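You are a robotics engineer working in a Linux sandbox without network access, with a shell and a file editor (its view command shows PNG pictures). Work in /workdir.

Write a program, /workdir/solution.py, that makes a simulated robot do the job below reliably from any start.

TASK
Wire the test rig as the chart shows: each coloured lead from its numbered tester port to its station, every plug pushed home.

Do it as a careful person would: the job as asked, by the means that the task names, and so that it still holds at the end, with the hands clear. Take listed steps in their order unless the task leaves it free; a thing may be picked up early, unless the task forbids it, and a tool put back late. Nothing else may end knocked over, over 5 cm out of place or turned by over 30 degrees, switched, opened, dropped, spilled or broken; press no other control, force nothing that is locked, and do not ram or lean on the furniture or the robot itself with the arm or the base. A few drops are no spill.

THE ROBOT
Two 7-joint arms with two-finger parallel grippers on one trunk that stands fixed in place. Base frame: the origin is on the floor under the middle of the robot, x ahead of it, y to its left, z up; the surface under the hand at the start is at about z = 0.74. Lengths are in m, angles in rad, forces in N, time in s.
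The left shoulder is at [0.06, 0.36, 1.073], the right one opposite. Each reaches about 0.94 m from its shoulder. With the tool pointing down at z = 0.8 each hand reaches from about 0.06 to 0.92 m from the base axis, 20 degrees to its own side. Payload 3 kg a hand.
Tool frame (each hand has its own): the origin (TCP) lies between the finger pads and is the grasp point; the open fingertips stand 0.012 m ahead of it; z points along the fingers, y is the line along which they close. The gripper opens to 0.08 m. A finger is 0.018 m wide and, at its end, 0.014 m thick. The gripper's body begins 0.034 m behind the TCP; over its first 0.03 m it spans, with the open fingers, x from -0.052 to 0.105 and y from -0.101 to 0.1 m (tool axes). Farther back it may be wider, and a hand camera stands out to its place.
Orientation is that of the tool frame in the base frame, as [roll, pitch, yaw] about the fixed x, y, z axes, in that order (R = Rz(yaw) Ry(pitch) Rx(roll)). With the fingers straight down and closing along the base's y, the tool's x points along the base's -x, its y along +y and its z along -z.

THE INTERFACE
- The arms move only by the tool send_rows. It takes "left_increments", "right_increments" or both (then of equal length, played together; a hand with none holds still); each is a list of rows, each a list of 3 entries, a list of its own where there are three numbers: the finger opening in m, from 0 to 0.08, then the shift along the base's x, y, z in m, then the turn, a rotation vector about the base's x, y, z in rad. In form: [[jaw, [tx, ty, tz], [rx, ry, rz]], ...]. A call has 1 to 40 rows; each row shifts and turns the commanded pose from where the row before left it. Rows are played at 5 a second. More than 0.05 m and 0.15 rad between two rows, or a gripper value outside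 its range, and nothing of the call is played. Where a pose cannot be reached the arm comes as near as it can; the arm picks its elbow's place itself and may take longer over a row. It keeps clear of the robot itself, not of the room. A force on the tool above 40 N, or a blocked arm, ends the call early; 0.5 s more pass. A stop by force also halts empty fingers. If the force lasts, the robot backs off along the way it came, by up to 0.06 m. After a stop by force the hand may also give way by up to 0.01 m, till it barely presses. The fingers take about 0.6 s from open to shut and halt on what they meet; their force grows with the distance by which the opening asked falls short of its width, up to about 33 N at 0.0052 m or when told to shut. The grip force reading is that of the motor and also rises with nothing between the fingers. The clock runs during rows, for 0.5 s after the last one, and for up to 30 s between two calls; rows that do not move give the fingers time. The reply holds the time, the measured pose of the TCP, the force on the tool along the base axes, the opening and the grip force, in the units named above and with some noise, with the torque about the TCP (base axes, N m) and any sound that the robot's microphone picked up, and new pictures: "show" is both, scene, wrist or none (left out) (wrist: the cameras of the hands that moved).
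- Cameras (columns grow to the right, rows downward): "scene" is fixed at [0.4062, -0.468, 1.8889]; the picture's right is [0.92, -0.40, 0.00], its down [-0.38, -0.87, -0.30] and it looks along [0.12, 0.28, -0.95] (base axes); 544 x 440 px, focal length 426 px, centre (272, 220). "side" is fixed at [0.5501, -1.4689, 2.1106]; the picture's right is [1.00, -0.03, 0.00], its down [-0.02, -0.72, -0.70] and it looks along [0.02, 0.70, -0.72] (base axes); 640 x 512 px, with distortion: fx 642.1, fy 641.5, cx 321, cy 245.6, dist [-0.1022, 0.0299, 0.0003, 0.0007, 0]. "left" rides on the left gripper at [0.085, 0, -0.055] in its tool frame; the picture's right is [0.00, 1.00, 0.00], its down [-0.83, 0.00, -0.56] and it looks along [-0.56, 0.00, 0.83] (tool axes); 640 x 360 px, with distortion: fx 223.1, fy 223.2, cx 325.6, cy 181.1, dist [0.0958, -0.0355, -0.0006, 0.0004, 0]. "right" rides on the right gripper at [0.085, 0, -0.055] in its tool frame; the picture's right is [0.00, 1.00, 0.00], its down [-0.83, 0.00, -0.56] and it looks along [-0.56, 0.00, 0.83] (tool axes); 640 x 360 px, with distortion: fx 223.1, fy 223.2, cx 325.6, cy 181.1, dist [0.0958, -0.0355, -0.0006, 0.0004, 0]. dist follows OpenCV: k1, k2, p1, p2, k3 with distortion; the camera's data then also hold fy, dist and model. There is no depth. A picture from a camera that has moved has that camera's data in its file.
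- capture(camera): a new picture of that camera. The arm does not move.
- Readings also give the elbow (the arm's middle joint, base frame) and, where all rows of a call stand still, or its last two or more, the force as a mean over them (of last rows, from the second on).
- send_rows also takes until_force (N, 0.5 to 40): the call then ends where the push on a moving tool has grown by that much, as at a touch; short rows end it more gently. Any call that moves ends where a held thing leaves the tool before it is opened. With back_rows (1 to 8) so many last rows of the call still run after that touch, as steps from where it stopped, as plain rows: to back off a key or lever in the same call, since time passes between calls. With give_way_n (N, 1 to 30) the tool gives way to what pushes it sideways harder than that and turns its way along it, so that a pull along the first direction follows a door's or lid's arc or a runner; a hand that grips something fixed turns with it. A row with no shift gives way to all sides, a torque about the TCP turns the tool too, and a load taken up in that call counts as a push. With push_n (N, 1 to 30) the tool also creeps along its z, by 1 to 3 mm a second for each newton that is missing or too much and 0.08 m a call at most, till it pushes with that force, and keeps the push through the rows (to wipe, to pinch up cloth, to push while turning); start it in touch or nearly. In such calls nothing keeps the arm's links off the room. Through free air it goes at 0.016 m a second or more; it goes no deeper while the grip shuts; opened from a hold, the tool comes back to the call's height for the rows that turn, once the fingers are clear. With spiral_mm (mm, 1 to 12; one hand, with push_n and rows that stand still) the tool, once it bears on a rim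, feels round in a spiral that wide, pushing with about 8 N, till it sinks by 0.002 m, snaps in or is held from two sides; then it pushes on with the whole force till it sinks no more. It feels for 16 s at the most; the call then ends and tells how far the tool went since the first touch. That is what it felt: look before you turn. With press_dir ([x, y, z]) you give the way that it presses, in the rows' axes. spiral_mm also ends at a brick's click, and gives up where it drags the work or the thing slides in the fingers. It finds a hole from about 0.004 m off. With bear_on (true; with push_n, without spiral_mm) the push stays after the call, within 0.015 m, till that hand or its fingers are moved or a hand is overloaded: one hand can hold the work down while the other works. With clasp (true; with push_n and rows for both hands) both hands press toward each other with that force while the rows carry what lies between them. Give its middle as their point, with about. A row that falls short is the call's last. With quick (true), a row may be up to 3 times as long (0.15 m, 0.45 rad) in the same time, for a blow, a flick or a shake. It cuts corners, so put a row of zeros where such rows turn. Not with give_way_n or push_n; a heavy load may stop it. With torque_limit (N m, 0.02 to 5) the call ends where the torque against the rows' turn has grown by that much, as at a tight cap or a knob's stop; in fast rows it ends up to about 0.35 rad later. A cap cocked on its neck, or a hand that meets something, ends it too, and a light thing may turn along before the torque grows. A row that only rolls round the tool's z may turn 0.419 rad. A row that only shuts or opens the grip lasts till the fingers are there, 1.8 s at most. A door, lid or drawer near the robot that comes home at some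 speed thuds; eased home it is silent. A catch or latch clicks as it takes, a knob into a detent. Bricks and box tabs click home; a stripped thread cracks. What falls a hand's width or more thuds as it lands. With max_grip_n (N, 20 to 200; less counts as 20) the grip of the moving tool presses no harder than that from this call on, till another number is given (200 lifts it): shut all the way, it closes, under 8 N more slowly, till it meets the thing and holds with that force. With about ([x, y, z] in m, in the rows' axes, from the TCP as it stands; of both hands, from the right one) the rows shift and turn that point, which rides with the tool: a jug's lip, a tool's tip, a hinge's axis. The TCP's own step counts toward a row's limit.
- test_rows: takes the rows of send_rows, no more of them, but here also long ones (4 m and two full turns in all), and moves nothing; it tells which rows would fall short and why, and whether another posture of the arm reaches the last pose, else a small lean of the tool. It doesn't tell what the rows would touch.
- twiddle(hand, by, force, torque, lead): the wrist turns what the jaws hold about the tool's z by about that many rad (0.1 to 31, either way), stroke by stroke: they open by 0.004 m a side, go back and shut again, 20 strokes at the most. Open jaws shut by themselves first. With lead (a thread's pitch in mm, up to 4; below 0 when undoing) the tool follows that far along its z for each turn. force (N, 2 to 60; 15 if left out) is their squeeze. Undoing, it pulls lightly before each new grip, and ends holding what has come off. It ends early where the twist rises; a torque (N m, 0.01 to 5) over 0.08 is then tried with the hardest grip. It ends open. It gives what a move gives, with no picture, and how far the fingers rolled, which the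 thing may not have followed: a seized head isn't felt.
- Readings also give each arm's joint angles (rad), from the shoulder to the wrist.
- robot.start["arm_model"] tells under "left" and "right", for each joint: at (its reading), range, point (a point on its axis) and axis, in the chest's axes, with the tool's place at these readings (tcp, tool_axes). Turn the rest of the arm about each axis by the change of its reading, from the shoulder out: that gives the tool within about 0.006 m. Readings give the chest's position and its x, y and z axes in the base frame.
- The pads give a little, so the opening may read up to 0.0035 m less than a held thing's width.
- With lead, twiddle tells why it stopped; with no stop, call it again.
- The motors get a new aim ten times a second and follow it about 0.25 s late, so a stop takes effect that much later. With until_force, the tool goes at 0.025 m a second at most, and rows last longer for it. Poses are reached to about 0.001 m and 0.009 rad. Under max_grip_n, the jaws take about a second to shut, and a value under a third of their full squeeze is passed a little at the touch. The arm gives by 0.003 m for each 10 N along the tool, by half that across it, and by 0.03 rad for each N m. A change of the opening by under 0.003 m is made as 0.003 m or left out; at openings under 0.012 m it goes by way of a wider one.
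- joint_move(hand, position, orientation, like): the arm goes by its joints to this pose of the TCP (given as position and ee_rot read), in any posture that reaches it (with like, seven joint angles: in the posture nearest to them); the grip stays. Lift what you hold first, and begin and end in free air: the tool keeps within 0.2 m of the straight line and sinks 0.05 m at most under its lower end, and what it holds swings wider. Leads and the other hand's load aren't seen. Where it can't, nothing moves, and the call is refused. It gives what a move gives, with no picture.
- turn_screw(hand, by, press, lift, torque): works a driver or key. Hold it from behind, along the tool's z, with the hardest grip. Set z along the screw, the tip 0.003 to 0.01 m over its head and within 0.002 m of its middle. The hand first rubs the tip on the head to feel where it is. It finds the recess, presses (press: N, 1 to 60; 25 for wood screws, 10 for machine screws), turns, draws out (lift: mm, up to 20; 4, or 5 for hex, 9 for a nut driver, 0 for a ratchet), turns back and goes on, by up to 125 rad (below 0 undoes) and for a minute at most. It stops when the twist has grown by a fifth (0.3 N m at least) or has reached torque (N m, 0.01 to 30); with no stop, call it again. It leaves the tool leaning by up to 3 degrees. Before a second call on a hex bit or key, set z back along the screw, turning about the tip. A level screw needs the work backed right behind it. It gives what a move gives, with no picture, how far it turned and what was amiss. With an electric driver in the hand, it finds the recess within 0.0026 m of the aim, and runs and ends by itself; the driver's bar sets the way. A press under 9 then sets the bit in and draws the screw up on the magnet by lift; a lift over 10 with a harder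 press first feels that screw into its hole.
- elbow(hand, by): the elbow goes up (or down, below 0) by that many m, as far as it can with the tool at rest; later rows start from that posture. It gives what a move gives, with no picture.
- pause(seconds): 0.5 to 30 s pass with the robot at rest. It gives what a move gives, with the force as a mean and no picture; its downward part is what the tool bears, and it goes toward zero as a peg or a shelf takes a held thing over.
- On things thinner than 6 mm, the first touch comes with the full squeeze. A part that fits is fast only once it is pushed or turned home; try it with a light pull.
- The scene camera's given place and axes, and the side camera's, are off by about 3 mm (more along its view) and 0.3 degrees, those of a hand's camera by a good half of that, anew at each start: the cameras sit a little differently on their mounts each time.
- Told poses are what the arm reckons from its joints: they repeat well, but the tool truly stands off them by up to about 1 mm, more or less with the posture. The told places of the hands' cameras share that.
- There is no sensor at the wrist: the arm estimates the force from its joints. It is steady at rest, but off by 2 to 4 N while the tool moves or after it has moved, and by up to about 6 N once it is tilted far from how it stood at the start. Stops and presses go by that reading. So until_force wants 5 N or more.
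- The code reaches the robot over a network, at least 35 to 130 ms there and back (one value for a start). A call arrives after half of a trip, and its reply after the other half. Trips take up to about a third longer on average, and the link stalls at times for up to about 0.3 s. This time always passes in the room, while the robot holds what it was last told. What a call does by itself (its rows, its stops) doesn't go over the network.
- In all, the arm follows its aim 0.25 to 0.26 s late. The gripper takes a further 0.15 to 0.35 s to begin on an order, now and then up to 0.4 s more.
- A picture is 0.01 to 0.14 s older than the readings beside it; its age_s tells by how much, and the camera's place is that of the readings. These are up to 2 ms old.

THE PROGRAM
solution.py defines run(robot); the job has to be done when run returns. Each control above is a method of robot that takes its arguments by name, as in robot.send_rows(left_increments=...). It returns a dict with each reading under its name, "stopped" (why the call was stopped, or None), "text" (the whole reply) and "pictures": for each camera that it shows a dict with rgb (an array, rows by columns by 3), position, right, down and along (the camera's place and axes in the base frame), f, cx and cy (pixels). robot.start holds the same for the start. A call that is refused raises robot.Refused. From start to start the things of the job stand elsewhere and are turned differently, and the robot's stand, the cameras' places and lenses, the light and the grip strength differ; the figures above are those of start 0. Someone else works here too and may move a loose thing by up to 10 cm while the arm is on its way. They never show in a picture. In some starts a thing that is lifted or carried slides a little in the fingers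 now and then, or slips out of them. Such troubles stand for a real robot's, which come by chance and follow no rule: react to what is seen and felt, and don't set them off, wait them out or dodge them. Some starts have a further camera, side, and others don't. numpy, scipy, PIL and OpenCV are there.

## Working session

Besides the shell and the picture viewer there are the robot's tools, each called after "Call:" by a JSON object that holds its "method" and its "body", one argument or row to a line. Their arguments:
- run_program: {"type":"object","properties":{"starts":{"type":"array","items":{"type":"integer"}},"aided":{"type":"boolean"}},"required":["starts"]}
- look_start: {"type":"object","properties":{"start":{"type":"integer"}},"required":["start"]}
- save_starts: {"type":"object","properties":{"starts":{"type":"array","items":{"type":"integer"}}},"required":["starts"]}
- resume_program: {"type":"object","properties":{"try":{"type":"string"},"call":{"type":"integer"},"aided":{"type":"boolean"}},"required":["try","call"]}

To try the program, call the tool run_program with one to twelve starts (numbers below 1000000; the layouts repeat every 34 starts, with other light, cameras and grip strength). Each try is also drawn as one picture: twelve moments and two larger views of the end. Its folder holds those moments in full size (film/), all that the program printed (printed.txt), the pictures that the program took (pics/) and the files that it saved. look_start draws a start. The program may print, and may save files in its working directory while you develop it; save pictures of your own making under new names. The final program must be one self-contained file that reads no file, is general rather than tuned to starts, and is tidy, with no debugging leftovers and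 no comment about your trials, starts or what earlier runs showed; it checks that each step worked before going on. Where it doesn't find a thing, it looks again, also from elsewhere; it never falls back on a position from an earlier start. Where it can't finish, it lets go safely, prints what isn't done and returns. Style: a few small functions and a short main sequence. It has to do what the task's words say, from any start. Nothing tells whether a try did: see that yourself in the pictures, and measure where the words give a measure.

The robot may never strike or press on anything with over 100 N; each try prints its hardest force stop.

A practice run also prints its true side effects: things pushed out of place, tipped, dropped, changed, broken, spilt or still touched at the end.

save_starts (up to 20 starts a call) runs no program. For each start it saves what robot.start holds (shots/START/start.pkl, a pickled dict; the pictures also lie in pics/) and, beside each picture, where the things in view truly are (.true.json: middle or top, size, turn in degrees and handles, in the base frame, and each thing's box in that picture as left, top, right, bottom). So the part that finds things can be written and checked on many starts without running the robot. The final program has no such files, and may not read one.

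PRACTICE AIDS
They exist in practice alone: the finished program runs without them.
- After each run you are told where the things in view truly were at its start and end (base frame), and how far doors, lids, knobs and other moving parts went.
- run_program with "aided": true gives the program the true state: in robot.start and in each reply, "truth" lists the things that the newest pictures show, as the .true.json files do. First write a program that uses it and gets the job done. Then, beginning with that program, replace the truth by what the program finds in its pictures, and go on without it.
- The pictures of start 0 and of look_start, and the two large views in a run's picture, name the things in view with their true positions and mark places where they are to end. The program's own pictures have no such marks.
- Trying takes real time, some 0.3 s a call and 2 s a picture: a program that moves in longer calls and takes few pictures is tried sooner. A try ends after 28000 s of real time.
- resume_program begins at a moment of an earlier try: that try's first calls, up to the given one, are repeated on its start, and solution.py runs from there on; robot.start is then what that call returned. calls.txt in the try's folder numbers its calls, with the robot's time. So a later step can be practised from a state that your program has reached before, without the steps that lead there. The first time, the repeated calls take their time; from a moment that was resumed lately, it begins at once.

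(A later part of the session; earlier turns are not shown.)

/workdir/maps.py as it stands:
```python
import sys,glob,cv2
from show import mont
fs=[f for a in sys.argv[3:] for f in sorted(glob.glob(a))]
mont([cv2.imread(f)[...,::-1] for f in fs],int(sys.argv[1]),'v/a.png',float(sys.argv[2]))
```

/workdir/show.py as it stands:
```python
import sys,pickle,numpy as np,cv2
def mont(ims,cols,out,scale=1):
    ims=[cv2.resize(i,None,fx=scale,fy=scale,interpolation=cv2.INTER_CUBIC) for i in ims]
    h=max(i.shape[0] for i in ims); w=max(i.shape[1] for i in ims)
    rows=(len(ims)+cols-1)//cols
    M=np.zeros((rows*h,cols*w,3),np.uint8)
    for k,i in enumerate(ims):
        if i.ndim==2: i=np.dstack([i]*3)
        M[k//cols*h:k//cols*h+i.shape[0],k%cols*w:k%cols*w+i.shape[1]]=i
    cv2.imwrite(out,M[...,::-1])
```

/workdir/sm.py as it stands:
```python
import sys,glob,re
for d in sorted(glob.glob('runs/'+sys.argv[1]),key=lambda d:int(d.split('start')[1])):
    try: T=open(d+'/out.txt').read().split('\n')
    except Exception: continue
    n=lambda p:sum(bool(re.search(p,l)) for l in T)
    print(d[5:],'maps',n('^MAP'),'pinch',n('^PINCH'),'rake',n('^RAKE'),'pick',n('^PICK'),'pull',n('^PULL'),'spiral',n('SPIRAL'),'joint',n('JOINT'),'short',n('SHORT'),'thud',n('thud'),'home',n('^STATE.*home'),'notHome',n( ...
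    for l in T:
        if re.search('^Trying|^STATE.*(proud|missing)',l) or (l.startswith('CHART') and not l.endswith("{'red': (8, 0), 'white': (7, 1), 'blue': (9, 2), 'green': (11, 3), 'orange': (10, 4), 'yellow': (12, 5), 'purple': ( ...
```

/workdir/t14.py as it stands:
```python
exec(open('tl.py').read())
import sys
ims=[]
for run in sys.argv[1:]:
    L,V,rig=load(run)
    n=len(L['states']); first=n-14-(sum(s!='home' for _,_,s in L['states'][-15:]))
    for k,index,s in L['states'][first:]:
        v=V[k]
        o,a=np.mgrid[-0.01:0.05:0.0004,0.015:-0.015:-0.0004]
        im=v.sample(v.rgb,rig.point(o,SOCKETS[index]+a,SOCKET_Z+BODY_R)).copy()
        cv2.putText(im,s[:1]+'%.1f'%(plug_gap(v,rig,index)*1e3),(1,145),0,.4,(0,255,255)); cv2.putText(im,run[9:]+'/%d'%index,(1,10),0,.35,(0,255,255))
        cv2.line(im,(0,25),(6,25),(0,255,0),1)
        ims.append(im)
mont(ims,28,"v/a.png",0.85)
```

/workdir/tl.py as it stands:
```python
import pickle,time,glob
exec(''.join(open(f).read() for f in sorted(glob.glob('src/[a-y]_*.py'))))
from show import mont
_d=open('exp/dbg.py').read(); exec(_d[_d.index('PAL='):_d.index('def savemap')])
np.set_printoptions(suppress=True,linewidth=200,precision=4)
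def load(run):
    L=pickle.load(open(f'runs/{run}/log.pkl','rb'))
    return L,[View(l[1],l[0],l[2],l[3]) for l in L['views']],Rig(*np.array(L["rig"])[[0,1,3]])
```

Call:
{"method": "run_program", "body": {
  "starts": [34,35,36,37,38,39,40,41,42,43,44,45]
}}

```text
start 34: the program ran to its end; ended at 1827 s after 1028 calls; force stops 0; side effects: none; picture: runs/021_start34/film.png
truly, at the start (base frame, m): red lead middle [0.471, -0.27, 0.743]; red plug middle [0.481, -0.078, 0.747], turned 3.0 degrees; red plug middle [0.46, -0.461, 0.747], turned 171.0 degrees; white lead middle [0.53, -0.406, 0.743]; white plug middle [0.56, -0.217, 0.747], turned -5.0 degrees; white plug middle [0.499, -0.596, 0.747], turned 162.0 degrees; blue lead middle [0.589, 0.14, 0.743]; blue plug middle [0.586, 0.332, 0.747], turned 8.0 degrees; blue plug middle [0.591, -0.052, 0.747], turned 169.0 degrees; green lead middle [0.62, -0.454, 0.743]; green plug middle [0.626, -0.262, 0.747], turned 2.0 degrees; green plug middle [0.613, -0.645, 0.747], turned 170.0 degrees; orange lead middle [0.639, -0.35, 0.743]; orange plug middle [0.646, -0.159, 0.747], turned 1.0 degrees; orange plug middle [0.63, -0.542, 0.747], turned 170.0 degrees; yellow lead middle [0.502, 0.008, 0.743]
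truly, at the end (base frame, m): red lead middle [0.615, 0.052, 0.757]; red plug middle [0.71, -0.02, 0.78], turned -86.0 degrees; red plug middle [0.71, 0.12, 0.78], turned -47.0 degrees; white lead middle [0.634, 0.064, 0.762]; white plug middle [0.71, -0.061, 0.78], turned 93.0 degrees; white plug middle [0.71, 0.19, 0.78], turned 89.0 degrees; blue lead middle [0.615, -0.021, 0.759]; blue plug middle [0.71, -0.1, 0.781], turned 95.0 degrees; blue plug middle [0.71, 0.05, 0.78], turned 168.0 degrees; green lead middle [0.639, -0.273, 0.758]; green plug middle [0.71, -0.4, 0.78], turned -95.0 degrees; green plug middle [0.71, -0.14, 0.78], turned 91.0 degrees; orange lead middle [0.615, -0.258, 0.758]; orange plug middle [0.71, -0.18, 0.78], turned 90.0 degrees; orange plug middle [0.71, -0.33, 0.78], turned 12.0 degrees; yellow lead middle [0.635, -0.347, 0.759]
All leads are wired as the chart shows.

start 35: the program ran to its end; ended at 1864 s after 1026 calls; force stops 0; side effects: none; picture: runs/021_start35/film.png
truly, at the start (base frame, m): red lead middle [0.527, -0.241, 0.743]; red plug middle [0.484, -0.055, 0.747], turned 19.0 degrees; red plug middle [0.57, -0.428, 0.747], turned -173.0 degrees; white lead middle [0.717, -0.203, 0.743]; white plug middle [0.706, -0.012, 0.747], turned 15.0 degrees; white plug middle [0.74, -0.394, 0.747], turned 174.0 degrees; blue lead middle [0.617, 0.15, 0.743]; blue plug middle [0.608, 0.341, 0.747], turned 9.0 degrees; blue plug middle [0.624, -0.042, 0.747], turned 170.0 degrees; green lead middle [0.646, -0.31, 0.743]; green plug middle [0.645, -0.119, 0.747], turned 4.0 degrees; green plug middle [0.646, -0.502, 0.747], turned 172.0 degrees; orange lead middle [0.729, -0.388, 0.744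]; orange plug middle [0.724, -0.196, 0.747], turned 3.0 degrees; orange plug middle [0.741, -0.58, 0.747], turned 177.0 degrees; yellow lead middle [0.518, 0.124, 0.743]
truly, at the end (base frame, m): red lead middle [0.664, 0.101, 0.757]; red plug middle [0.76, 0.17, 0.78], turned 98.0 degrees; red plug middle [0.76, 0.03, 0.78], turned -128.0 degrees; white lead middle [0.685, 0.117, 0.756]; white plug middle [0.759, -0.01, 0.779], turned 88.0 degrees; white plug middle [0.76, 0.24, 0.78], turned -98.0 degrees; blue lead middle [0.665, 0.029, 0.758]; blue plug middle [0.76, -0.051, 0.78], turned 93.0 degrees; blue plug middle [0.76, 0.1, 0.78], turned -53.0 degrees; green lead middle [0.686, -0.222, 0.764]; green plug middle [0.76, -0.35, 0.78], turned 109.0 degrees; green plug middle [0.76, -0.09, 0.78], turned 88.0 degrees; orange lead middle [0.665, -0.203, 0.757]; orange plug middle [0.76, -0.13, 0.78], turned -89.0 degrees; orange plug middle [0.759, -0.28, 0.781], turned -71.0 degrees; yellow lead middle [0.682, -0.296, 0.757]
All leads are wired as the chart shows.

start 36: the program ran to its end; ended at 1773 s after 1004 calls; force stops 0; side effects: none; picture: runs/021_start36/film.png
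truly, at the start (base frame, m): red lead middle [0.533, -0.266, 0.743]; red plug middle [0.496, -0.078, 0.747], turned 16.0 degrees; red plug middle [0.568, -0.455, 0.747], turned -175.0 degrees; white lead middle [0.612, -0.351, 0.743]; white plug middle [0.604, -0.159, 0.747], turned 6.0 degrees; white plug middle [0.619, -0.543, 0.747], turned 174.0 degrees; blue lead middle [0.632, 0.232, 0.743]; blue plug middle [0.637, 0.424, 0.747], turned 5.0 degrees; blue plug middle [0.625, 0.041, 0.747], turned 166.0 degrees; green lead middle [0.692, -0.326, 0.743]; green plug middle [0.648, -0.139, 0.747], turned 7.0 degrees; green plug middle [0.737, -0.512, 0.747], turned -159.0 degrees; orange lead middle [0.704, -0.301, 0.748]; orange plug middle [0.702, -0.11, 0.747], turned -180.0 degrees; orange plug middle [0.707, -0.492, 0.747], turned -3.0 degrees; yellow lead middle [0.537, 0.169, 0.744]
truly, at the end (base frame, m): red lead middle [0.664, 0.154, 0.758]; red plug middle [0.76, 0.08, 0.78], turned 91.0 degrees; red plug middle [0.76, 0.22, 0.78], turned -136.0 degrees; white lead middle [0.685, 0.167, 0.758]; white plug middle [0.76, 0.04, 0.78], turned 89.0 degrees; white plug middle [0.76, 0.29, 0.78], turned 105.0 degrees; blue lead middle [0.665, 0.076, 0.758]; blue plug middle [0.76, 0.15, 0.78], turned -173.0 degrees; blue plug middle [0.76, 0.0, 0.781], turned -86.0 degrees; green lead middle [0.688, -0.173, 0.759]; green plug middle [0.76, -0.3, 0.78], turned 42.0 degrees; green plug middle [0.759, -0.04, 0.781], turned 86.0 degrees; orange lead middle [0.665, -0.153, 0.762]; orange plug middle [0.76, -0.23, 0.78], turned 94.0 degrees; orange plug middle [0.76, -0.08, 0.781], turned 174.0 degrees; yellow lead middle [0.685, -0.247, 0.763]
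All leads are wired as the chart shows.

start 37: the program ran to its end; ended at 1972 s after 1168 calls; force stops 0; side effects: none; picture: runs/021_start37/film.png
truly, at the start (base frame, m): red lead middle [0.438, -0.212, 0.743]; red plug middle [0.448, -0.02, 0.747], turned 2.0 degrees; red plug middle [0.426, -0.403, 0.747], turned 171.0 degrees; white lead middle [0.54, -0.259, 0.743]; white plug middle [0.564, -0.069, 0.747], turned -3.0 degrees; white plug middle [0.515, -0.45, 0.747], turned 164.0 degrees; blue lead middle [0.69, 0.215, 0.743]; blue plug middle [0.682, 0.406, 0.747], turned 8.0 degrees; blue plug middle [0.696, 0.023, 0.747], turned 175.0 degrees; green lead middle [0.706, -0.336, 0.743]; green plug middle [0.683, -0.146, 0.747], turned 11.0 degrees; green plug middle [0.728, -0.527, 0.747], turned 178.0 degrees; orange lead middle [0.6, -0.153, 0.743]; orange plug middle [0.569, 0.036, 0.747], turned 13.0 degrees; orange plug middle [0.63, -0.343, 0.747], turned -178.0 degrees; yellow lead middle [0.477, 0.274, 0.743]
truly, at the end (base frame, m): red lead middle [0.615, 0.199, 0.755]; red plug middle [0.71, 0.27, 0.78], turned 74.0 degrees; red plug middle [0.71, 0.13, 0.779], turned 168.0 degrees; white lead middle [0.63, 0.217, 0.762]; white plug middle [0.71, 0.34, 0.78], turned -90.0 degrees; white plug middle [0.71, 0.09, 0.78], turned -90.0 degrees; blue lead middle [0.615, 0.128, 0.759]; blue plug middle [0.71, 0.05, 0.781], turned 96.0 degrees; blue plug middle [0.71, 0.2, 0.78], turned -84.0 degrees; green lead middle [0.639, -0.123, 0.757]; green plug middle [0.71, -0.25, 0.78], turned -90.0 degrees; green plug middle [0.71, 0.01, 0.78], turned 97.0 degrees; orange lead middle [0.616, -0.111, 0.759]; orange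 plug middle [0.71, -0.18, 0.78], turned -91.0 degrees; orange plug middle [0.71, -0.03, 0.78], turned -22.0 degrees; yellow lead middle [0.632, -0.196, 0.759]
All leads are wired as the chart shows.

start 38: the program ran to its end; ended at 1816 s after 1028 calls; force stops 0; side effects: none; picture: runs/021_start38/film.png
truly, at the start (base frame, m): red lead middle [0.476, -0.18, 0.743]; red plug middle [0.493, 0.011, 0.747], turned 0.0 degrees; red plug middle [0.457, -0.371, 0.747], turned 169.0 degrees; white lead middle [0.711, -0.338, 0.743]; white plug middle [0.727, -0.146, 0.747], turned -1.0 degrees; white plug middle [0.694, -0.529, 0.747], turned 167.0 degrees; blue lead middle [0.555, 0.174, 0.743]; blue plug middle [0.488, 0.354, 0.747], turned -158.0 degrees; blue plug middle [0.61, -0.009, 0.747], turned -158.0 degrees; green lead middle [0.662, -0.206, 0.743]; green plug middle [0.655, -0.014, 0.747], turned 6.0 degrees; green plug middle [0.667, -0.397, 0.747], turned 173.0 degrees; orange lead middle [0.741, -0.273, 0.743]; orange plug middle [0.733, -0.081, 0.747], turned 6.0 degrees; orange plug middle [0.748, -0.464, 0.747], turned 175.0 degrees; yellow lead middle [0.566, 0.27, 0.743]
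truly, at the end (base frame, m): red lead middle [0.664, 0.199, 0.757]; red plug middle [0.76, 0.269, 0.78], turned 119.0 degrees; red plug middle [0.76, 0.13, 0.78], turned -93.0 degrees; white lead middle [0.683, 0.216, 0.762]; white plug middle [0.76, 0.09, 0.78], turned 90.0 degrees; white plug middle [0.76, 0.34, 0.78], turned 92.0 degrees; blue lead middle [0.665, 0.129, 0.758]; blue plug middle [0.76, 0.05, 0.78], turned 94.0 degrees; blue plug middle [0.76, 0.2, 0.78], turned -82.0 degrees; green lead middle [0.687, -0.123, 0.762]; green plug middle [0.76, -0.25, 0.78], turned -153.0 degrees; green plug middle [0.76, 0.01, 0.78], turned 91.0 degrees; orange lead middle [0.665, -0.103, 0.756]; orange plug middle [0.76, -0.03, 0.78], turned -90.0 degrees; orange plug middle [0.76, -0.18, 0.78], turned -86.0 degrees; yellow lead middle [0.683, -0.196, 0.757]
All leads are wired as the chart shows.

start 39: the program ran to its end; ended at 1942 s after 1114 calls; force stops 0; side effects: none; picture: runs/021_start39/film.png
truly, at the start (base frame, m): red lead middle [0.425, -0.291, 0.743]; red plug middle [0.375, -0.106, 0.747], turned 21.0 degrees; red plug middle [0.475, -0.476, 0.747], turned -171.0 degrees; white lead middle [0.52, -0.357, 0.743]; white plug middle [0.484, -0.168, 0.747], turned 15.0 degrees; white plug middle [0.554, -0.545, 0.747], turned -178.0 degrees; blue lead middle [0.636, 0.231, 0.743]; blue plug middle [0.694, 0.414, 0.747], turned -11.0 degrees; blue plug middle [0.577, 0.049, 0.747], turned 150.0 degrees; green lead middle [0.571, -0.349, 0.743]; green plug middle [0.533, -0.161, 0.747], turned 15.0 degrees; green plug middle [0.606, -0.538, 0.747], turned -177.0 degrees; orange lead middle [0.676, -0.398, 0.743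]; orange plug middle [0.647, -0.209, 0.747], turned 12.0 degrees; orange plug middle [0.704, -0.588, 0.747], turned -179.0 degrees; yellow lead middle [0.425, 0.035, 0.743]
truly, at the end (base frame, m): red lead middle [0.614, 0.099, 0.757]; red plug middle [0.71, 0.17, 0.78], turned 88.0 degrees; red plug middle [0.71, 0.03, 0.78], turned -134.0 degrees; white lead middle [0.632, 0.116, 0.757]; white plug middle [0.71, 0.24, 0.78], turned 51.0 degrees; white plug middle [0.71, -0.01, 0.779], turned -101.0 degrees; blue lead middle [0.616, 0.029, 0.756]; blue plug middle [0.71, -0.051, 0.78], turned 90.0 degrees; blue plug middle [0.71, 0.1, 0.78], turned -91.0 degrees; green lead middle [0.635, -0.222, 0.761]; green plug middle [0.71, -0.09, 0.78], turned -25.0 degrees; green plug middle [0.71, -0.35, 0.78], turned 78.0 degrees; orange lead middle [0.616, -0.211, 0.76]; orange plug middle [0.71, -0.28, 0.78], turned -91.0 degrees; orange plug middle [0.71, -0.13, 0.781], turned -53.0 degrees; yellow lead middle [0.634, -0.297, 0.758]
All leads are wired as the chart shows.

start 40: the program ran to its end; ended at 1722 s after 988 calls; force stops 0; side effects: none; picture: runs/021_start40/film.png
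truly, at the start (base frame, m): red lead middle [0.617, -0.469, 0.743]; red plug middle [0.625, -0.277, 0.747], turned 9.0 degrees; red plug middle [0.633, -0.661, 0.747], turned 173.0 degrees; white lead middle [0.622, -0.421, 0.746]; white plug middle [0.676, -0.237, 0.747], turned -13.0 degrees; white plug middle [0.584, -0.609, 0.747], turned 165.0 degrees; blue lead middle [0.526, 0.151, 0.743]; blue plug middle [0.47, 0.335, 0.747], turned 13.0 degrees; blue plug middle [0.58, -0.033, 0.747], turned -162.0 degrees; green lead middle [0.657, -0.253, 0.743]; green plug middle [0.693, -0.065, 0.747], turned -8.0 degrees; green plug middle [0.619, -0.441, 0.747], turned -7.0 degrees; orange lead middle [0.66, -0.328, 0.744]; orange plug middle [0.674, -0.136, 0.747], turned -172.0 degrees; orange plug middle [0.662, -0.519, 0.747], turned 177.0 degrees; yellow lead middle [0.518, 0.111, 0.744]
truly, at the end (base frame, m): red lead middle [0.614, 0.104, 0.757]; red plug middle [0.71, 0.03, 0.78], turned -169.0 degrees; red plug middle [0.71, 0.17, 0.78], turned 34.0 degrees; white lead middle [0.63, 0.114, 0.762]; white plug middle [0.709, 0.24, 0.779], turned 60.0 degrees; white plug middle [0.71, -0.01, 0.78], turned -102.0 degrees; blue lead middle [0.615, 0.021, 0.756]; blue plug middle [0.71, 0.1, 0.78], turned 95.0 degrees; blue plug middle [0.71, -0.05, 0.78], turned -90.0 degrees; green lead middle [0.637, -0.223, 0.759]; green plug middle [0.71, -0.35, 0.78], turned -33.0 degrees; green plug middle [0.71, -0.09, 0.78], turned 90.0 degrees; orange lead middle [0.614, -0.211, 0.758]; orange plug middle [0.71, -0.13, 0.78], turned -94.0 degrees; orange plug middle [0.71, -0.28, 0.78], turned 66.0 degrees; yellow lead middle [0.634, -0.296, 0.759]
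All leads are wired as the chart shows.

start 41: the program ran to its end; ended at 1653 s after 945 calls; force stops 0; side effects: none; picture: runs/021_start41/film.png
truly, at the start (base frame, m): red lead middle [0.394, -0.17, 0.743]; red plug middle [0.421, 0.02, 0.747], turned -3.0 degrees; red plug middle [0.365, -0.36, 0.747], turned 166.0 degrees; white lead middle [0.633, -0.385, 0.745]; white plug middle [0.687, -0.202, 0.747], turned 157.0 degrees; white plug middle [0.592, -0.571, 0.747], turned -15.0 degrees; blue lead middle [0.7, 0.296, 0.743]; blue plug middle [0.735, 0.484, 0.747], turned -6.0 degrees; blue plug middle [0.669, 0.106, 0.747], turned 21.0 degrees; green lead middle [0.629, -0.223, 0.746]; green plug middle [0.579, -0.04, 0.747], turned 17.0 degrees; green plug middle [0.681, -0.406, 0.747], turned -152.0 degrees; orange lead middle [0.637, -0.315, 0.745]; orange plug middle [0.641, -0.126, 0.747], turned -180.0 degrees; orange plug middle [0.639, -0.506, 0.747], turned 0.0 degrees; yellow lead middle [0.519, 0.13, 0.743]
truly, at the end (base frame, m): red lead middle [0.614, 0.149, 0.757]; red plug middle [0.709, 0.22, 0.781], turned 168.0 degrees; red plug middle [0.71, 0.08, 0.78], turned -89.0 degrees; white lead middle [0.63, 0.171, 0.765]; white plug middle [0.71, 0.29, 0.78], turned -89.0 degrees; white plug middle [0.71, 0.04, 0.78], turned -90.0 degrees; blue lead middle [0.616, 0.07, 0.756]; blue plug middle [0.71, 0.15, 0.78], turned 83.0 degrees; blue plug middle [0.71, 0.0, 0.78], turned -89.0 degrees; green lead middle [0.638, -0.158, 0.771]; green plug middle [0.71, -0.3, 0.78], turned -94.0 degrees; green plug middle [0.71, -0.04, 0.78], turned -87.0 degrees; orange lead middle [0.63, -0.138, 0.764];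 orange plug middle [0.71, -0.08, 0.78], turned 89.0 degrees; orange plug middle [0.71, -0.23, 0.78], turned 106.0 degrees; yellow lead middle [0.635, -0.248, 0.757]
All leads are wired as the chart shows.

start 42: the program ran to its end; ended at 1963 s after 1124 calls; force stops 0; side effects: none; picture: runs/021_start42/film.png
truly, at the start (base frame, m): red lead middle [0.487, -0.289, 0.744]; red plug middle [0.456, -0.1, 0.747], turned 10.0 degrees; red plug middle [0.52, -0.477, 0.747], turned -170.0 degrees; white lead middle [0.491, -0.295, 0.743]; white plug middle [0.52, -0.105, 0.747], turned 144.0 degrees; white plug middle [0.459, -0.485, 0.747], turned 149.0 degrees; blue lead middle [0.652, 0.255, 0.743]; blue plug middle [0.644, 0.447, 0.747], turned 9.0 degrees; blue plug middle [0.659, 0.064, 0.747], turned 170.0 degrees; green lead middle [0.643, -0.248, 0.743]; green plug middle [0.687, -0.062, 0.747], turned -10.0 degrees; green plug middle [0.597, -0.435, 0.747], turned 162.0 degrees; orange lead middle [0.64, -0.279, 0.744]; orange plug middle [0.587, -0.095, 0.747], turned 18.0 degrees; orange plug middle [0.69, -0.464, 0.747], turned -166.0 degrees; yellow lead middle [0.485, 0.183, 0.743]
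truly, at the end (base frame, m): red lead middle [0.617, 0.113, 0.757]; red plug middle [0.71, 0.03, 0.78], turned 91.0 degrees; red plug middle [0.71, 0.17, 0.78], turned 94.0 degrees; white lead middle [0.631, 0.116, 0.763]; white plug middle [0.71, 0.24, 0.78], turned -74.0 degrees; white plug middle [0.71, -0.01, 0.78], turned -87.0 degrees; blue lead middle [0.615, 0.029, 0.758]; blue plug middle [0.71, -0.05, 0.781], turned 95.0 degrees; blue plug middle [0.71, 0.1, 0.78], turned -90.0 degrees; green lead middle [0.638, -0.223, 0.758]; green plug middle [0.71, -0.35, 0.78], turned -57.0 degrees; green plug middle [0.71, -0.09, 0.78], turned 87.0 degrees; orange lead middle [0.615, -0.209, 0.757]; orange plug middle [0.71, -0.13, 0.78], turned -91.0 degrees; orange plug middle [0.71, -0.28, 0.78], turned 37.0 degrees; yellow lead middle [0.633, -0.296, 0.758]
All leads are wired as the chart shows.

start 43: the program ran to its end; ended at 1569 s after 881 calls; force stops 0; side effects: none; picture: runs/021_start43/film.png
truly, at the start (base frame, m): red lead middle [0.555, -0.288, 0.743]; red plug middle [0.564, -0.097, 0.747], turned 3.0 degrees; red plug middle [0.545, -0.48, 0.747], turned 171.0 degrees; white lead middle [0.531, -0.193, 0.743]; white plug middle [0.529, -0.001, 0.747], turned 4.0 degrees; white plug middle [0.53, -0.384, 0.747], turned 172.0 degrees; blue lead middle [0.56, 0.167, 0.743]; blue plug middle [0.546, 0.359, 0.747], turned 11.0 degrees; blue plug middle [0.573, -0.024, 0.747], turned 172.0 degrees; green lead middle [0.621, -0.251, 0.743]; green plug middle [0.64, -0.061, 0.747], turned -2.0 degrees; green plug middle [0.599, -0.442, 0.747], turned 165.0 degrees; orange lead middle [0.683, -0.217, 0.743]; orange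 plug middle [0.676, -0.026, 0.747], turned 5.0 degrees; orange plug middle [0.689, -0.409, 0.747], turned 175.0 degrees; yellow lead middle [0.45, 0.133, 0.743]
truly, at the end (base frame, m): red lead middle [0.664, 0.198, 0.758]; red plug middle [0.76, 0.27, 0.78], turned -22.0 degrees; red plug middle [0.76, 0.13, 0.78], turned -88.0 degrees; white lead middle [0.683, 0.216, 0.759]; white plug middle [0.76, 0.34, 0.78], turned 42.0 degrees; white plug middle [0.76, 0.09, 0.78], turned -89.0 degrees; blue lead middle [0.666, 0.128, 0.759]; blue plug middle [0.76, 0.05, 0.78], turned 99.0 degrees; blue plug middle [0.76, 0.2, 0.78], turned 21.0 degrees; green lead middle [0.687, -0.122, 0.762]; green plug middle [0.76, -0.25, 0.78], turned -87.0 degrees; green plug middle [0.76, 0.01, 0.78], turned 90.0 degrees; orange lead middle [0.665, -0.11, 0.755]; orange plug middle [0.76, -0.03, 0.78], turned -90.0 degrees; orange plug middle [0.76, -0.18, 0.78], turned 90.0 degrees; yellow lead middle [0.685, -0.197, 0.758]
All leads are wired as the chart shows.

start 44: the program ran to its end; ended at 1515 s after 886 calls; force stops 0; side effects: none; picture: runs/021_start44/film.png
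truly, at the start (base frame, m): red lead middle [0.468, -0.161, 0.743]; red plug middle [0.44, 0.029, 0.747], turned 14.0 degrees; red plug middle [0.527, -0.345, 0.747], turned -168.0 degrees; white lead middle [0.513, -0.234, 0.743]; white plug middle [0.468, -0.047, 0.747], turned 17.0 degrees; white plug middle [0.557, -0.42, 0.747], turned -172.0 degrees; blue lead middle [0.508, 0.137, 0.743]; blue plug middle [0.484, 0.328, 0.747], turned 14.0 degrees; blue plug middle [0.53, -0.053, 0.747], turned 175.0 degrees; green lead middle [0.583, -0.312, 0.743]; green plug middle [0.587, -0.12, 0.747], turned 2.0 degrees; green plug middle [0.578, -0.504, 0.747], turned 173.0 degrees; orange lead middle [0.633, -0.231, 0.743]; orange plug middle [0.58, -0.046, 0.747], turned 19.0 degrees; orange plug middle [0.684, -0.415, 0.747], turned -170.0 degrees; yellow lead middle [0.406, 0.088, 0.743]
truly, at the end (base frame, m): red lead middle [0.617, 0.147, 0.755]; red plug middle [0.71, 0.22, 0.78], turned -92.0 degrees; red plug middle [0.71, 0.08, 0.78], turned -88.0 degrees; white lead middle [0.631, 0.166, 0.762]; white plug middle [0.71, 0.29, 0.78], turned 109.0 degrees; white plug middle [0.71, 0.04, 0.78], turned -90.0 degrees; blue lead middle [0.615, 0.078, 0.759]; blue plug middle [0.71, 0.0, 0.78], turned 91.0 degrees; blue plug middle [0.71, 0.15, 0.78], turned -77.0 degrees; green lead middle [0.637, -0.172, 0.762]; green plug middle [0.71, -0.3, 0.78], turned 57.0 degrees; green plug middle [0.71, -0.04, 0.78], turned 90.0 degrees; orange lead middle [0.616, -0.161, 0.756]; orange plug middle [0.71, -0.08, 0.78], turned -92.0 degrees; orange plug middle [0.71, -0.23, 0.78], turned -92.0 degrees; yellow lead middle [0.634, -0.248, 0.758]
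All leads are wired as the chart shows.

start 45: the program ran to its end; ended at 1725 s after 945 calls; force stops 0; side effects: none; picture: runs/021_start45/film.png
truly, at the start (base frame, m): red lead middle [0.411, -0.268, 0.743]; red plug middle [0.434, -0.078, 0.747], turned -4.0 degrees; red plug middle [0.386, -0.458, 0.747], turned 168.0 degrees; white lead middle [0.619, -0.471, 0.743]; white plug middle [0.567, -0.288, 0.747], turned -69.0 degrees; white plug middle [0.665, -0.656, 0.747], turned -148.0 degrees; blue lead middle [0.576, 0.108, 0.743]; blue plug middle [0.583, 0.3, 0.747], turned 5.0 degrees; blue plug middle [0.568, -0.084, 0.747], turned 166.0 degrees; green lead middle [0.646, -0.404, 0.744]; green plug middle [0.681, -0.217, 0.747], turned -26.0 degrees; green plug middle [0.598, -0.588, 0.747], turned -116.0 degrees; orange lead middle [0.578, -0.374, 0.743]; orange plug middle [0.623, -0.187, 0.747], turned 156.0 degrees; orange plug middle [0.532, -0.56, 0.747], turned 30.0 degrees; yellow lead middle [0.435, 0.005, 0.743]
truly, at the end (base frame, m): red lead middle [0.614, 0.049, 0.757]; red plug middle [0.71, 0.12, 0.78], turned -118.0 degrees; red plug middle [0.71, -0.02, 0.78], turned 89.0 degrees; white lead middle [0.631, 0.066, 0.763]; white plug middle [0.71, 0.19, 0.78], turned 85.0 degrees; white plug middle [0.71, -0.06, 0.78], turned -92.0 degrees; blue lead middle [0.615, -0.021, 0.758]; blue plug middle [0.71, -0.1, 0.78], turned 94.0 degrees; blue plug middle [0.71, 0.05, 0.78], turned -46.0 degrees; green lead middle [0.638, -0.273, 0.758]; green plug middle [0.71, -0.4, 0.78], turned -108.0 degrees; green plug middle [0.71, -0.14, 0.78], turned 93.0 degrees; orange lead middle [0.615, -0.263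, 0.76]; orange plug middle [0.71, -0.33, 0.78], turned -59.0 degrees; orange plug middle [0.71, -0.18, 0.78], turned -82.0 degrees; yellow lead middle [0.634, -0.348, 0.757]
All leads are wired as the chart shows.
```

```bash
cd /workdir; python sm.py '021_*'; for d in runs/021_start*; do grep -E "PUSH" $d/out.txt | awk '{print $2}' | sort | uniq -c | tr '\n' ' '; grep -c "INSERT False" $d/out.txt; done; grep -E '^   !!' runs/021*/out.txt | grep -v " pop$" | cut -c1-190
```

```text
021_start34 maps 22 pinch 7 rake 1 pick 14 pull 0 spiral 0 joint 6 short 0 thud 0 home 14 notHome 0 | All leads are wired as the chart shows. real 1120
021_start35 maps 23 pinch 7 rake 2 pick 14 pull 0 spiral 0 joint 4 short 1 thud 0 home 14 notHome 0 | All leads are wired as the chart shows. real 1171
021_start36 maps 22 pinch 7 rake 1 pick 14 pull 0 spiral 0 joint 2 short 0 thud 0 home 14 notHome 0 | All leads are wired as the chart shows. real 1084
021_start37 maps 29 pinch 6 rake 9 pick 14 pull 0 spiral 0 joint 4 short 0 thud 0 home 14 notHome 0 | All leads are wired as the chart shows. real 1214
021_start38 maps 22 pinch 6 rake 2 pick 14 pull 0 spiral 0 joint 1 short 0 thud 0 home 14 notHome 0 | All leads are wired as the chart shows. real 1076
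021_start39 maps 24 pinch 6 rake 1 pick 16 pull 1 spiral 0 joint 3 short 0 thud 0 home 15 notHome 0 | All leads are wired as the chart shows. real 1172
021_start40 maps 22 pinch 6 rake 2 pick 14 pull 0 spiral 0 joint 3 short 2 thud 0 home 14 notHome 0 | All leads are wired as the chart shows. real 1050
021_start41 maps 19 pinch 4 rake 1 pick 14 pull 0 spiral 0 joint 2 short 0 thud 1 home 14 notHome 0 | All leads are wired as the chart shows. real 1019
021_start42 maps 21 pinch 6 rake 0 pick 15 pull 0 spiral 0 joint 5 short 1 thud 0 home 14 notHome 0 | All leads are wired as the chart shows. real 1202
021_start43 maps 18 pinch 3 rake 1 pick 14 pull 0 spiral 0 joint 2 short 1 thud 0 home 14 notHome 0 | All leads are wired as the chart shows. real 914.
021_start44 maps 18 pinch 4 rake 0 pick 14 pull 0 spiral 0 joint 1 short 0 thud 0 home 14 notHome 0 | All leads are wired as the chart shows. real 888.
021_start45 maps 20 pinch 5 rake 1 pick 14 pull 0 spiral 0 joint 4 short 2 thud 0 home 14 notHome 0 | All leads are wired as the chart shows. real 979.
     14 home       2 jammed 0
     14 home       1 jammed 0
     14 home 0
     14 home       1 jammed       2 rim 0
     14 home       3 jammed       2 rim 0
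     15 home       4 jammed 1
     14 home 0
     14 home       1 jammed       2 rim 0
     14 home       1 jammed      10 rim 1
     14 home 0
     14 home 0
     14 home       2 jammed 0
runs/021_start39/out.txt:   !! 1203.4 stopped in row 3 (right hand): the held thing left the tool; the commanded pose is now the measured one None
runs/021_start40/out.txt:   !! 330.2 stopped in row 9 (right hand): the force on the tool changed by as much as was asked; the commanded pose now l None
runs/021_start41/out.txt:   !! 598.6  thud
```

```bash
cd /workdir; sed -i 's/mont(ims,22,.v\/a.png.,1.1)/mont(ims,28,"v\/a.png",0.85)/' t14.py; python t14.py $(cd runs; ls -d 021_*)
```

```text
(no output)
```

View /workdir/v/a.png

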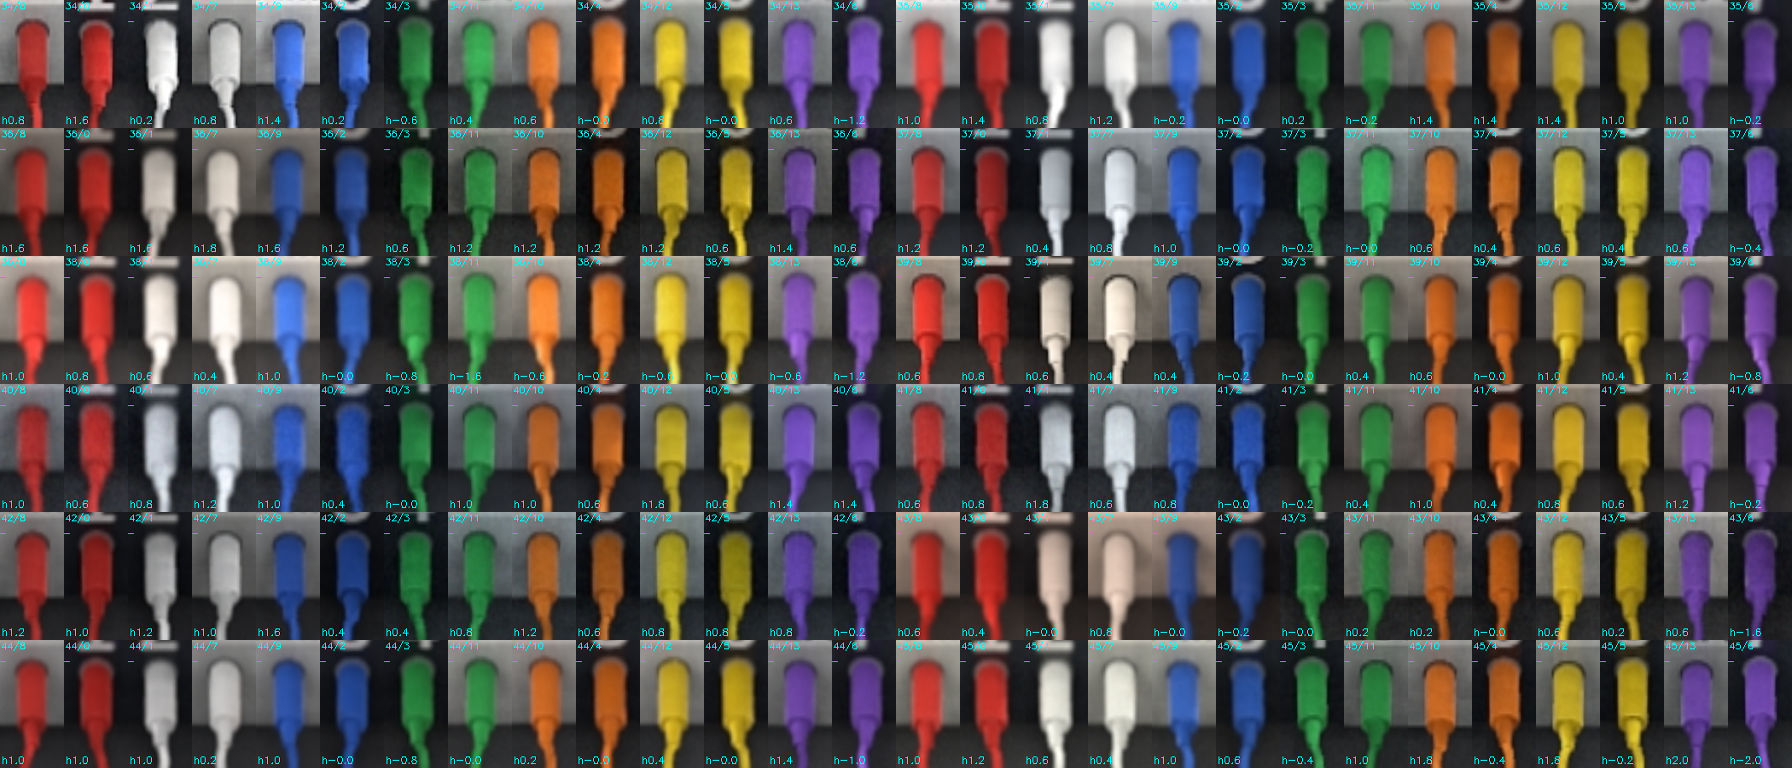

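```bash
cd /workdir; grep -E "^(RAKE|PINCH)" runs/021_start37/out.txt | cut -c1-70; echo; grep -n -B22 -A8 "held thing left" runs/021_start39/out.txt | grep -v "move left" | cut -c1-175; echo; grep -n -B10 -A2 thud runs/021_start41/out.txt | cut -c1-175; echo; grep -B42 "INSERT False" runs/021_start42/out.txt | grep -v "   move" | cut -c1-150; python maps.py 3 0.6 'runs/021_start37/map0[0-9].png' 'runs/021_start37/map1[0-4].png'
```

```text
PINCH right white [ 0.208 -0.462  0.013] -1.7 0.026
PINCH right orange [0.154 0.024 0.013] 1.7 0.026
PINCH left purple [0.054 0.485 0.013] 1.57 0.026
RAKE right 0.027 -0.29700000000000004
RAKE right 0.027 -0.2790000000000001
RAKE right 0.027 -0.315
RAKE right 0.027 -0.26250000000000007
RAKE right 0.027 -0.24599999999999997
RAKE right 0.027 -0.22800000000000004
RAKE right 0.027 -0.381
RAKE right 0.027 -0.21150000000000002
PINCH right green [ 0.253 -0.156  0.013] 1.57 0.026
RAKE left 0.027 0.264
PINCH left blue [0.179 0.344 0.013] 0.39 0.026
PINCH left yellow [0.188 0.442 0.013] 1.05 0.026

399-   move right t 1158.2 [ 0.433 -0.211  1.13   0.    -0.1  ] err [-0.2 -0.3  0.2 -6.2 -1. ] F [-1.2  0.1  1.8] w 0.08 q [-0.2 -0.5  0.5  2.3  0.2  1.4  0.2] 
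400-   move right t 1160.9 [ 0.433 -0.471  1.13   0.    -0.1  ] err [-0.3  0.5 -0.4  1.3 -5. ] F [-0.3  1.5  2.6] w 0.08 q [-0.4 -0.5  0.1  2.4  0.   1.3 -0.3] 
401-   move right t 1163.7 [ 0.34  -0.53   1.073  0.     0.   ] err [ 1.4  0.3  0.  -1.6 -0. ] F [-2.5  0.9  0.9] w 0.08 q [-0.5 -0.7 -0.   2.7 -0.   1.1 -0.5] 
402-MAP 15 t1162 c658 | r(0.26,-0.39) r(0.35,-0.02) o(0.29,0.04) w(0.38,-0.27) w(0.37,0.12)
403-PICK right orange [0.289 0.037 0.007] 1.96
404-   move right t 1169.5 [ 0.439 -0.064  0.977  1.964  0.1  ] err [-0.3  0.2  0.9  6.6  0. ] F [0.3 1.2 1.8] w 0.026 q [ 0.4 -0.1  0.3  2.4  0.2  0.8 -1.4] 
405-   move right t 1171.7 [ 0.514 -0.011  0.847  1.964  0.1  ] err [-0.2 -0.3  0.1 -5.7  0. ] F [ 0.1 -0.4  0.4] w 0.026 q [ 0.4  0.4  0.2  2.2  0.   0.6 -1.4] 
406-   move right t 1174.2 [ 0.431 -0.046  0.847  1.964  0.1  ] err [ 0.3  0.7 -0.3  2.6  1. ] F [-0.8 -1.8  1.4] w 0.026 q [ 0.4  0.2  0.3  2.5  0.1  0.4 -1.4] 
407- fit 0.96 [-0.1  3.1  0.1] 0.0 pitch -0.4
408- fit 0.96 [-0.1  3.1  0.2] 0.01 pitch -0.8
409- SIGHT score 0.96 pitch -0.4 z 0.1 truth None
410-   move right t 1177.8 [ 0.438 -0.061  0.802  1.967  0.516] err [ 0.   0.2 -0.7 -2.   1.6] F [-1.4  1.   2.3] w 0.026 q [-0.1  0.5  0.7  2.4  0.7  0.4 -2.1] 
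411-   move right t 1178.8 [ 0.438 -0.061  0.775  1.967  0.516] err [ 0.6 -0.1  0.2  0.4 -5.4] F [-0.6  0.2  2.5] w 0.026 q [-0.1  0.6  0.7  2.4  0.7  0.3 -2.1] 
412-   move right t 1181.3 [ 0.438 -0.061  0.757  1.967  0.516] err [-1.  -0.2  0.7 -1.1  3.6] F [-0.5  0.3  1.9] w 0.026 q [-0.1  0.6  0.7  2.4  0.7  0.3 -2.2] 
413- hold [-4.8 -0.  15.3] level 30.2 w 0.0126 grip 29.5
414-   move right t 1189.1 [ 0.663 -0.131  0.827  0.     0.527] err [ 0.1  0.   0.3  6.2 -0.2] F [-3.2 -1.5  1.1] w 0.012 q [ 0.8  0.6 -0.4  2.1  0.1 -0.1  0.5] 
415- socket 4
416-   move right t 1190.8 [ 0.673 -0.131  0.792  0.     0.527] err [-0.2  0.  -0.5 -1.9 -0.2] F [-3.  -0.6  2.6] w 0.012 q [ 0.8  0.8 -0.4  2.1  0.1 -0.1  0.5] 
417-   move right t 1191.6 [ 0.685 -0.131  0.792  0.     0.527] err [-0.4 -0.8 -0.5 -1.9 -2.2] F [-2.9 -2.5  1.9] w 0.012 q [ 0.7  0.8 -0.4  2.   0.1 -0.1  0.5] 
418-   move right t 1192.5 [ 0.685 -0.131  0.792  0.     0.527] err [ 0.6  1.5  0.4 -0.9  6.8] F [-2.4  0.   1.1] w 0.012 q [ 0.7  0.8 -0.4  2.   0.1 -0.1  0.5] 
419-   move right t 1193.3 [ 0.685 -0.131  0.792  0.     0.527] err [-0.3 -0.1  0.1 -0.9  1.8] F [-3.2 -1.1  0.8] w 0.012 q [ 0.8  0.8 -0.4  2.   0.1 -0.1  0.5] 
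420:   !! 1203.4 stopped in row 3 (right hand): the held thing left the tool; the commanded pose is now the measured one None
421- PUSH jammed -11.3:0 -9.8:0 -8.6:1 -7.5:3 -7.0:4 -6.2:6 -6.1:9 -0.9:-2 | yz [-0.2 -0.4] [-0.6 -0.1] Fyz [-0.3 -1.5] w 0.0
422- PUSH jammed 0.4:-0 1.5:-1 2.8:1 3.3:6 3.7:10 4.2:13 | yz [-1.   2.1] [-0.6  1.7] Fyz [-0.4 -0.1] w 0.0
423- PUSH jammed 5.5:-0 | yz [-0.6  4.5] [-0.6  4.5] Fyz [ 0.8 -0.1] w 0.0
424- PUSH jammed 6.5:4 | yz [-0.5  4.2] [-0.5  4.2] Fyz [ 2.8 -9.7] w 0.0
425-   move right t 1220.0 [ 0.684 -0.131  0.796 -0.002  0.538] err [ -0.8  -0.5  -5.7   1.7 -14. ] F [-1.7 -0.9  0.4] w 0.0 q [ 0.7  0.8 -0.4  2.   0.1 -0.1  0.5] 
426-   move right t 1221.8 [ 0.598 -0.131  0.842  0.     0.527] err [-0.2  0.3 -0.2 -0.3 -3.2] F [-2.4 -1.5  2. ] w 0.0 q [ 1.   0.5 -0.6  2.4  0.1 -0.1  0.5] 
427- INSERT False
428-   move right t 1224.9 [ 0.548 -0.13   0.98  -0.     0.1  ] err [-0.   0.1  0.1 -3.3  4. ] F [-0.3  0.9  0.2] w 0.026 q [ 1.3  0.1 -0.8  2.3  0.   0.7  0.4] 

181- fit 0.96 [-1.2 -0.6  0. ] -0.04 pitch 0.2
182- fit 0.96 [-1.2 -0.6  0. ] -0.04 pitch -0.1
183- SIGHT score 0.96 pitch -0.1 z 0.0 truth None
184-   move right t 570.3 [ 0.492 -0.341  0.802 -0.822  0.521] err [ 0.6  0.4  0.3 -0.9 -1.2] F [-1.3 -0.2 -4.3] w 0.0262 q [ 1.3  0.6 -1.   2.7 -0.1 -0.2  1.3] 
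185-   move right t 571.3 [ 0.492 -0.341  0.775 -0.822  0.521] err [ 0.1 -0.8 -0.2 -2.3 -1.2] F [ 1.6  0.8 -2.4] w 0.0262 q [ 1.2  0.7 -0.9  2.7 -0.  -0.2  1.3] 
186-   move right t 573.8 [ 0.492 -0.341  0.757 -0.822  0.521] err [-0.2  0.5  0.4 -0.3 -3.2] F [ 0.5  0.4 -3.6] w 0.0262 q [ 1.1  0.7 -0.8  2.7 -0.  -0.2  1.3] 
187- hold [-6.1  0.  15.7] level 30.0 w 0.0128 grip 37.6
188-   move right t 592.5 [ 0.409 -0.253  1.15  -0.823  0.1  ] err [ 0.5 -0.5  0.   5.8  3. ] F [ 1.5 -1.1 -3.7] w 0.0128 q [ 0.9 -0.7 -0.4  2.5 -0.4  1.3  1.5] 
189-LOWER [0.221 0.055] [ 0.061 -0.19 ]
190-   move right t 596.0 [ 0.501  0.015  1.15  -0.837  0.2  ] err [ 0.2 -0.4 -0.1 -0.8  1. ] F [-0.5 -0.6 -3.7] w 0.0128 q [ 1.   0.1 -0.3  1.8 -0.2  1.3  1.6] 
191:   !! 598.6  thud
192-   move right t 603.4 [ 0.661 -0.23   0.827  0.001  0.524] err [ 0.8  0.5  0.2 -4.3  0.6] F [ 1.3 -1.3 -3.7] w 0.0128 q [ 0.5  0.6 -0.4  2.2 -0.4 -0.2  0.7] 
193- socket 10

 fit 0.96 [-0.8  1.7  0.1] 0.01 pitch -0.7
 fit 0.96 [-0.8  1.6  0.2] 0.01 pitch -0.9
 SIGHT score 0.96 pitch -0.7 z 0.1 truth None
 hold [-5.8 -0.  15.6] level 29.9 w 0.0128 grip 28.8
LOWER [0.253 0.048] [0.061 0.26 ]
 socket 8
 PUSH rim -11.8:0 -10.6:2 -9.3:5 -8.8:6 -7.8:8 -7.3:10 | yz [ 0.6 -0.3] [ 0.1 -0.5] Fyz [-0.9  0.2] w 0.0126
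 PUSH rim -11.8:1 -10.4:2 -9.9:4 -8.6:7 -7.8:8 -7.2:10 | yz [-0.2  2.5] [-0.1  2.2] Fyz [-1.3 -1.3] w 0.0126
 PUSH rim -12.2:0 -11.2:2 -11.0:7 -10.9:11 | yz [ 0.3 -3.4] [ 0.6 -3.9] Fyz [-0.2 -0.7] w 0.0126
 PUSH rim -11.8:0 -10.9:3 -10.9:8 -10.9:11 | yz [ 2.6 -0.5] [ 2.3 -0.6] Fyz [ 0.8 -1.6] w 0.0126
 PUSH rim -11.9:1 -11.1:3 -11.1:8 -11.0:11 | yz [-3.8 -0.5] [-3.  -0.8] Fyz [ 0.1 -1.1] w 0.0126
 PUSH rim -11.9:0 -10.6:1 -9.4:2 -8.3:5 -8.0:7 -7.9:10 | yz [-0.5  5.9] [-0.1  6. ] Fyz [-1.1 -1.8] w 0.0126
 PUSH rim -12.1:0 -10.8:1 -10.5:7 -10.3:10 | yz [ 0.5 -6.2] [ 0. -6.] Fyz [-0.6 -1.7] w 0.0126
 PUSH rim -12.1:1 -10.4:2 -9.2:2 -8.5:4 -7.7:8 -7.4:11 | yz [0.1 9. ] [-0.5  8.3] Fyz [ 1.2 -2.5] w 0.0126
 INSERT False
```

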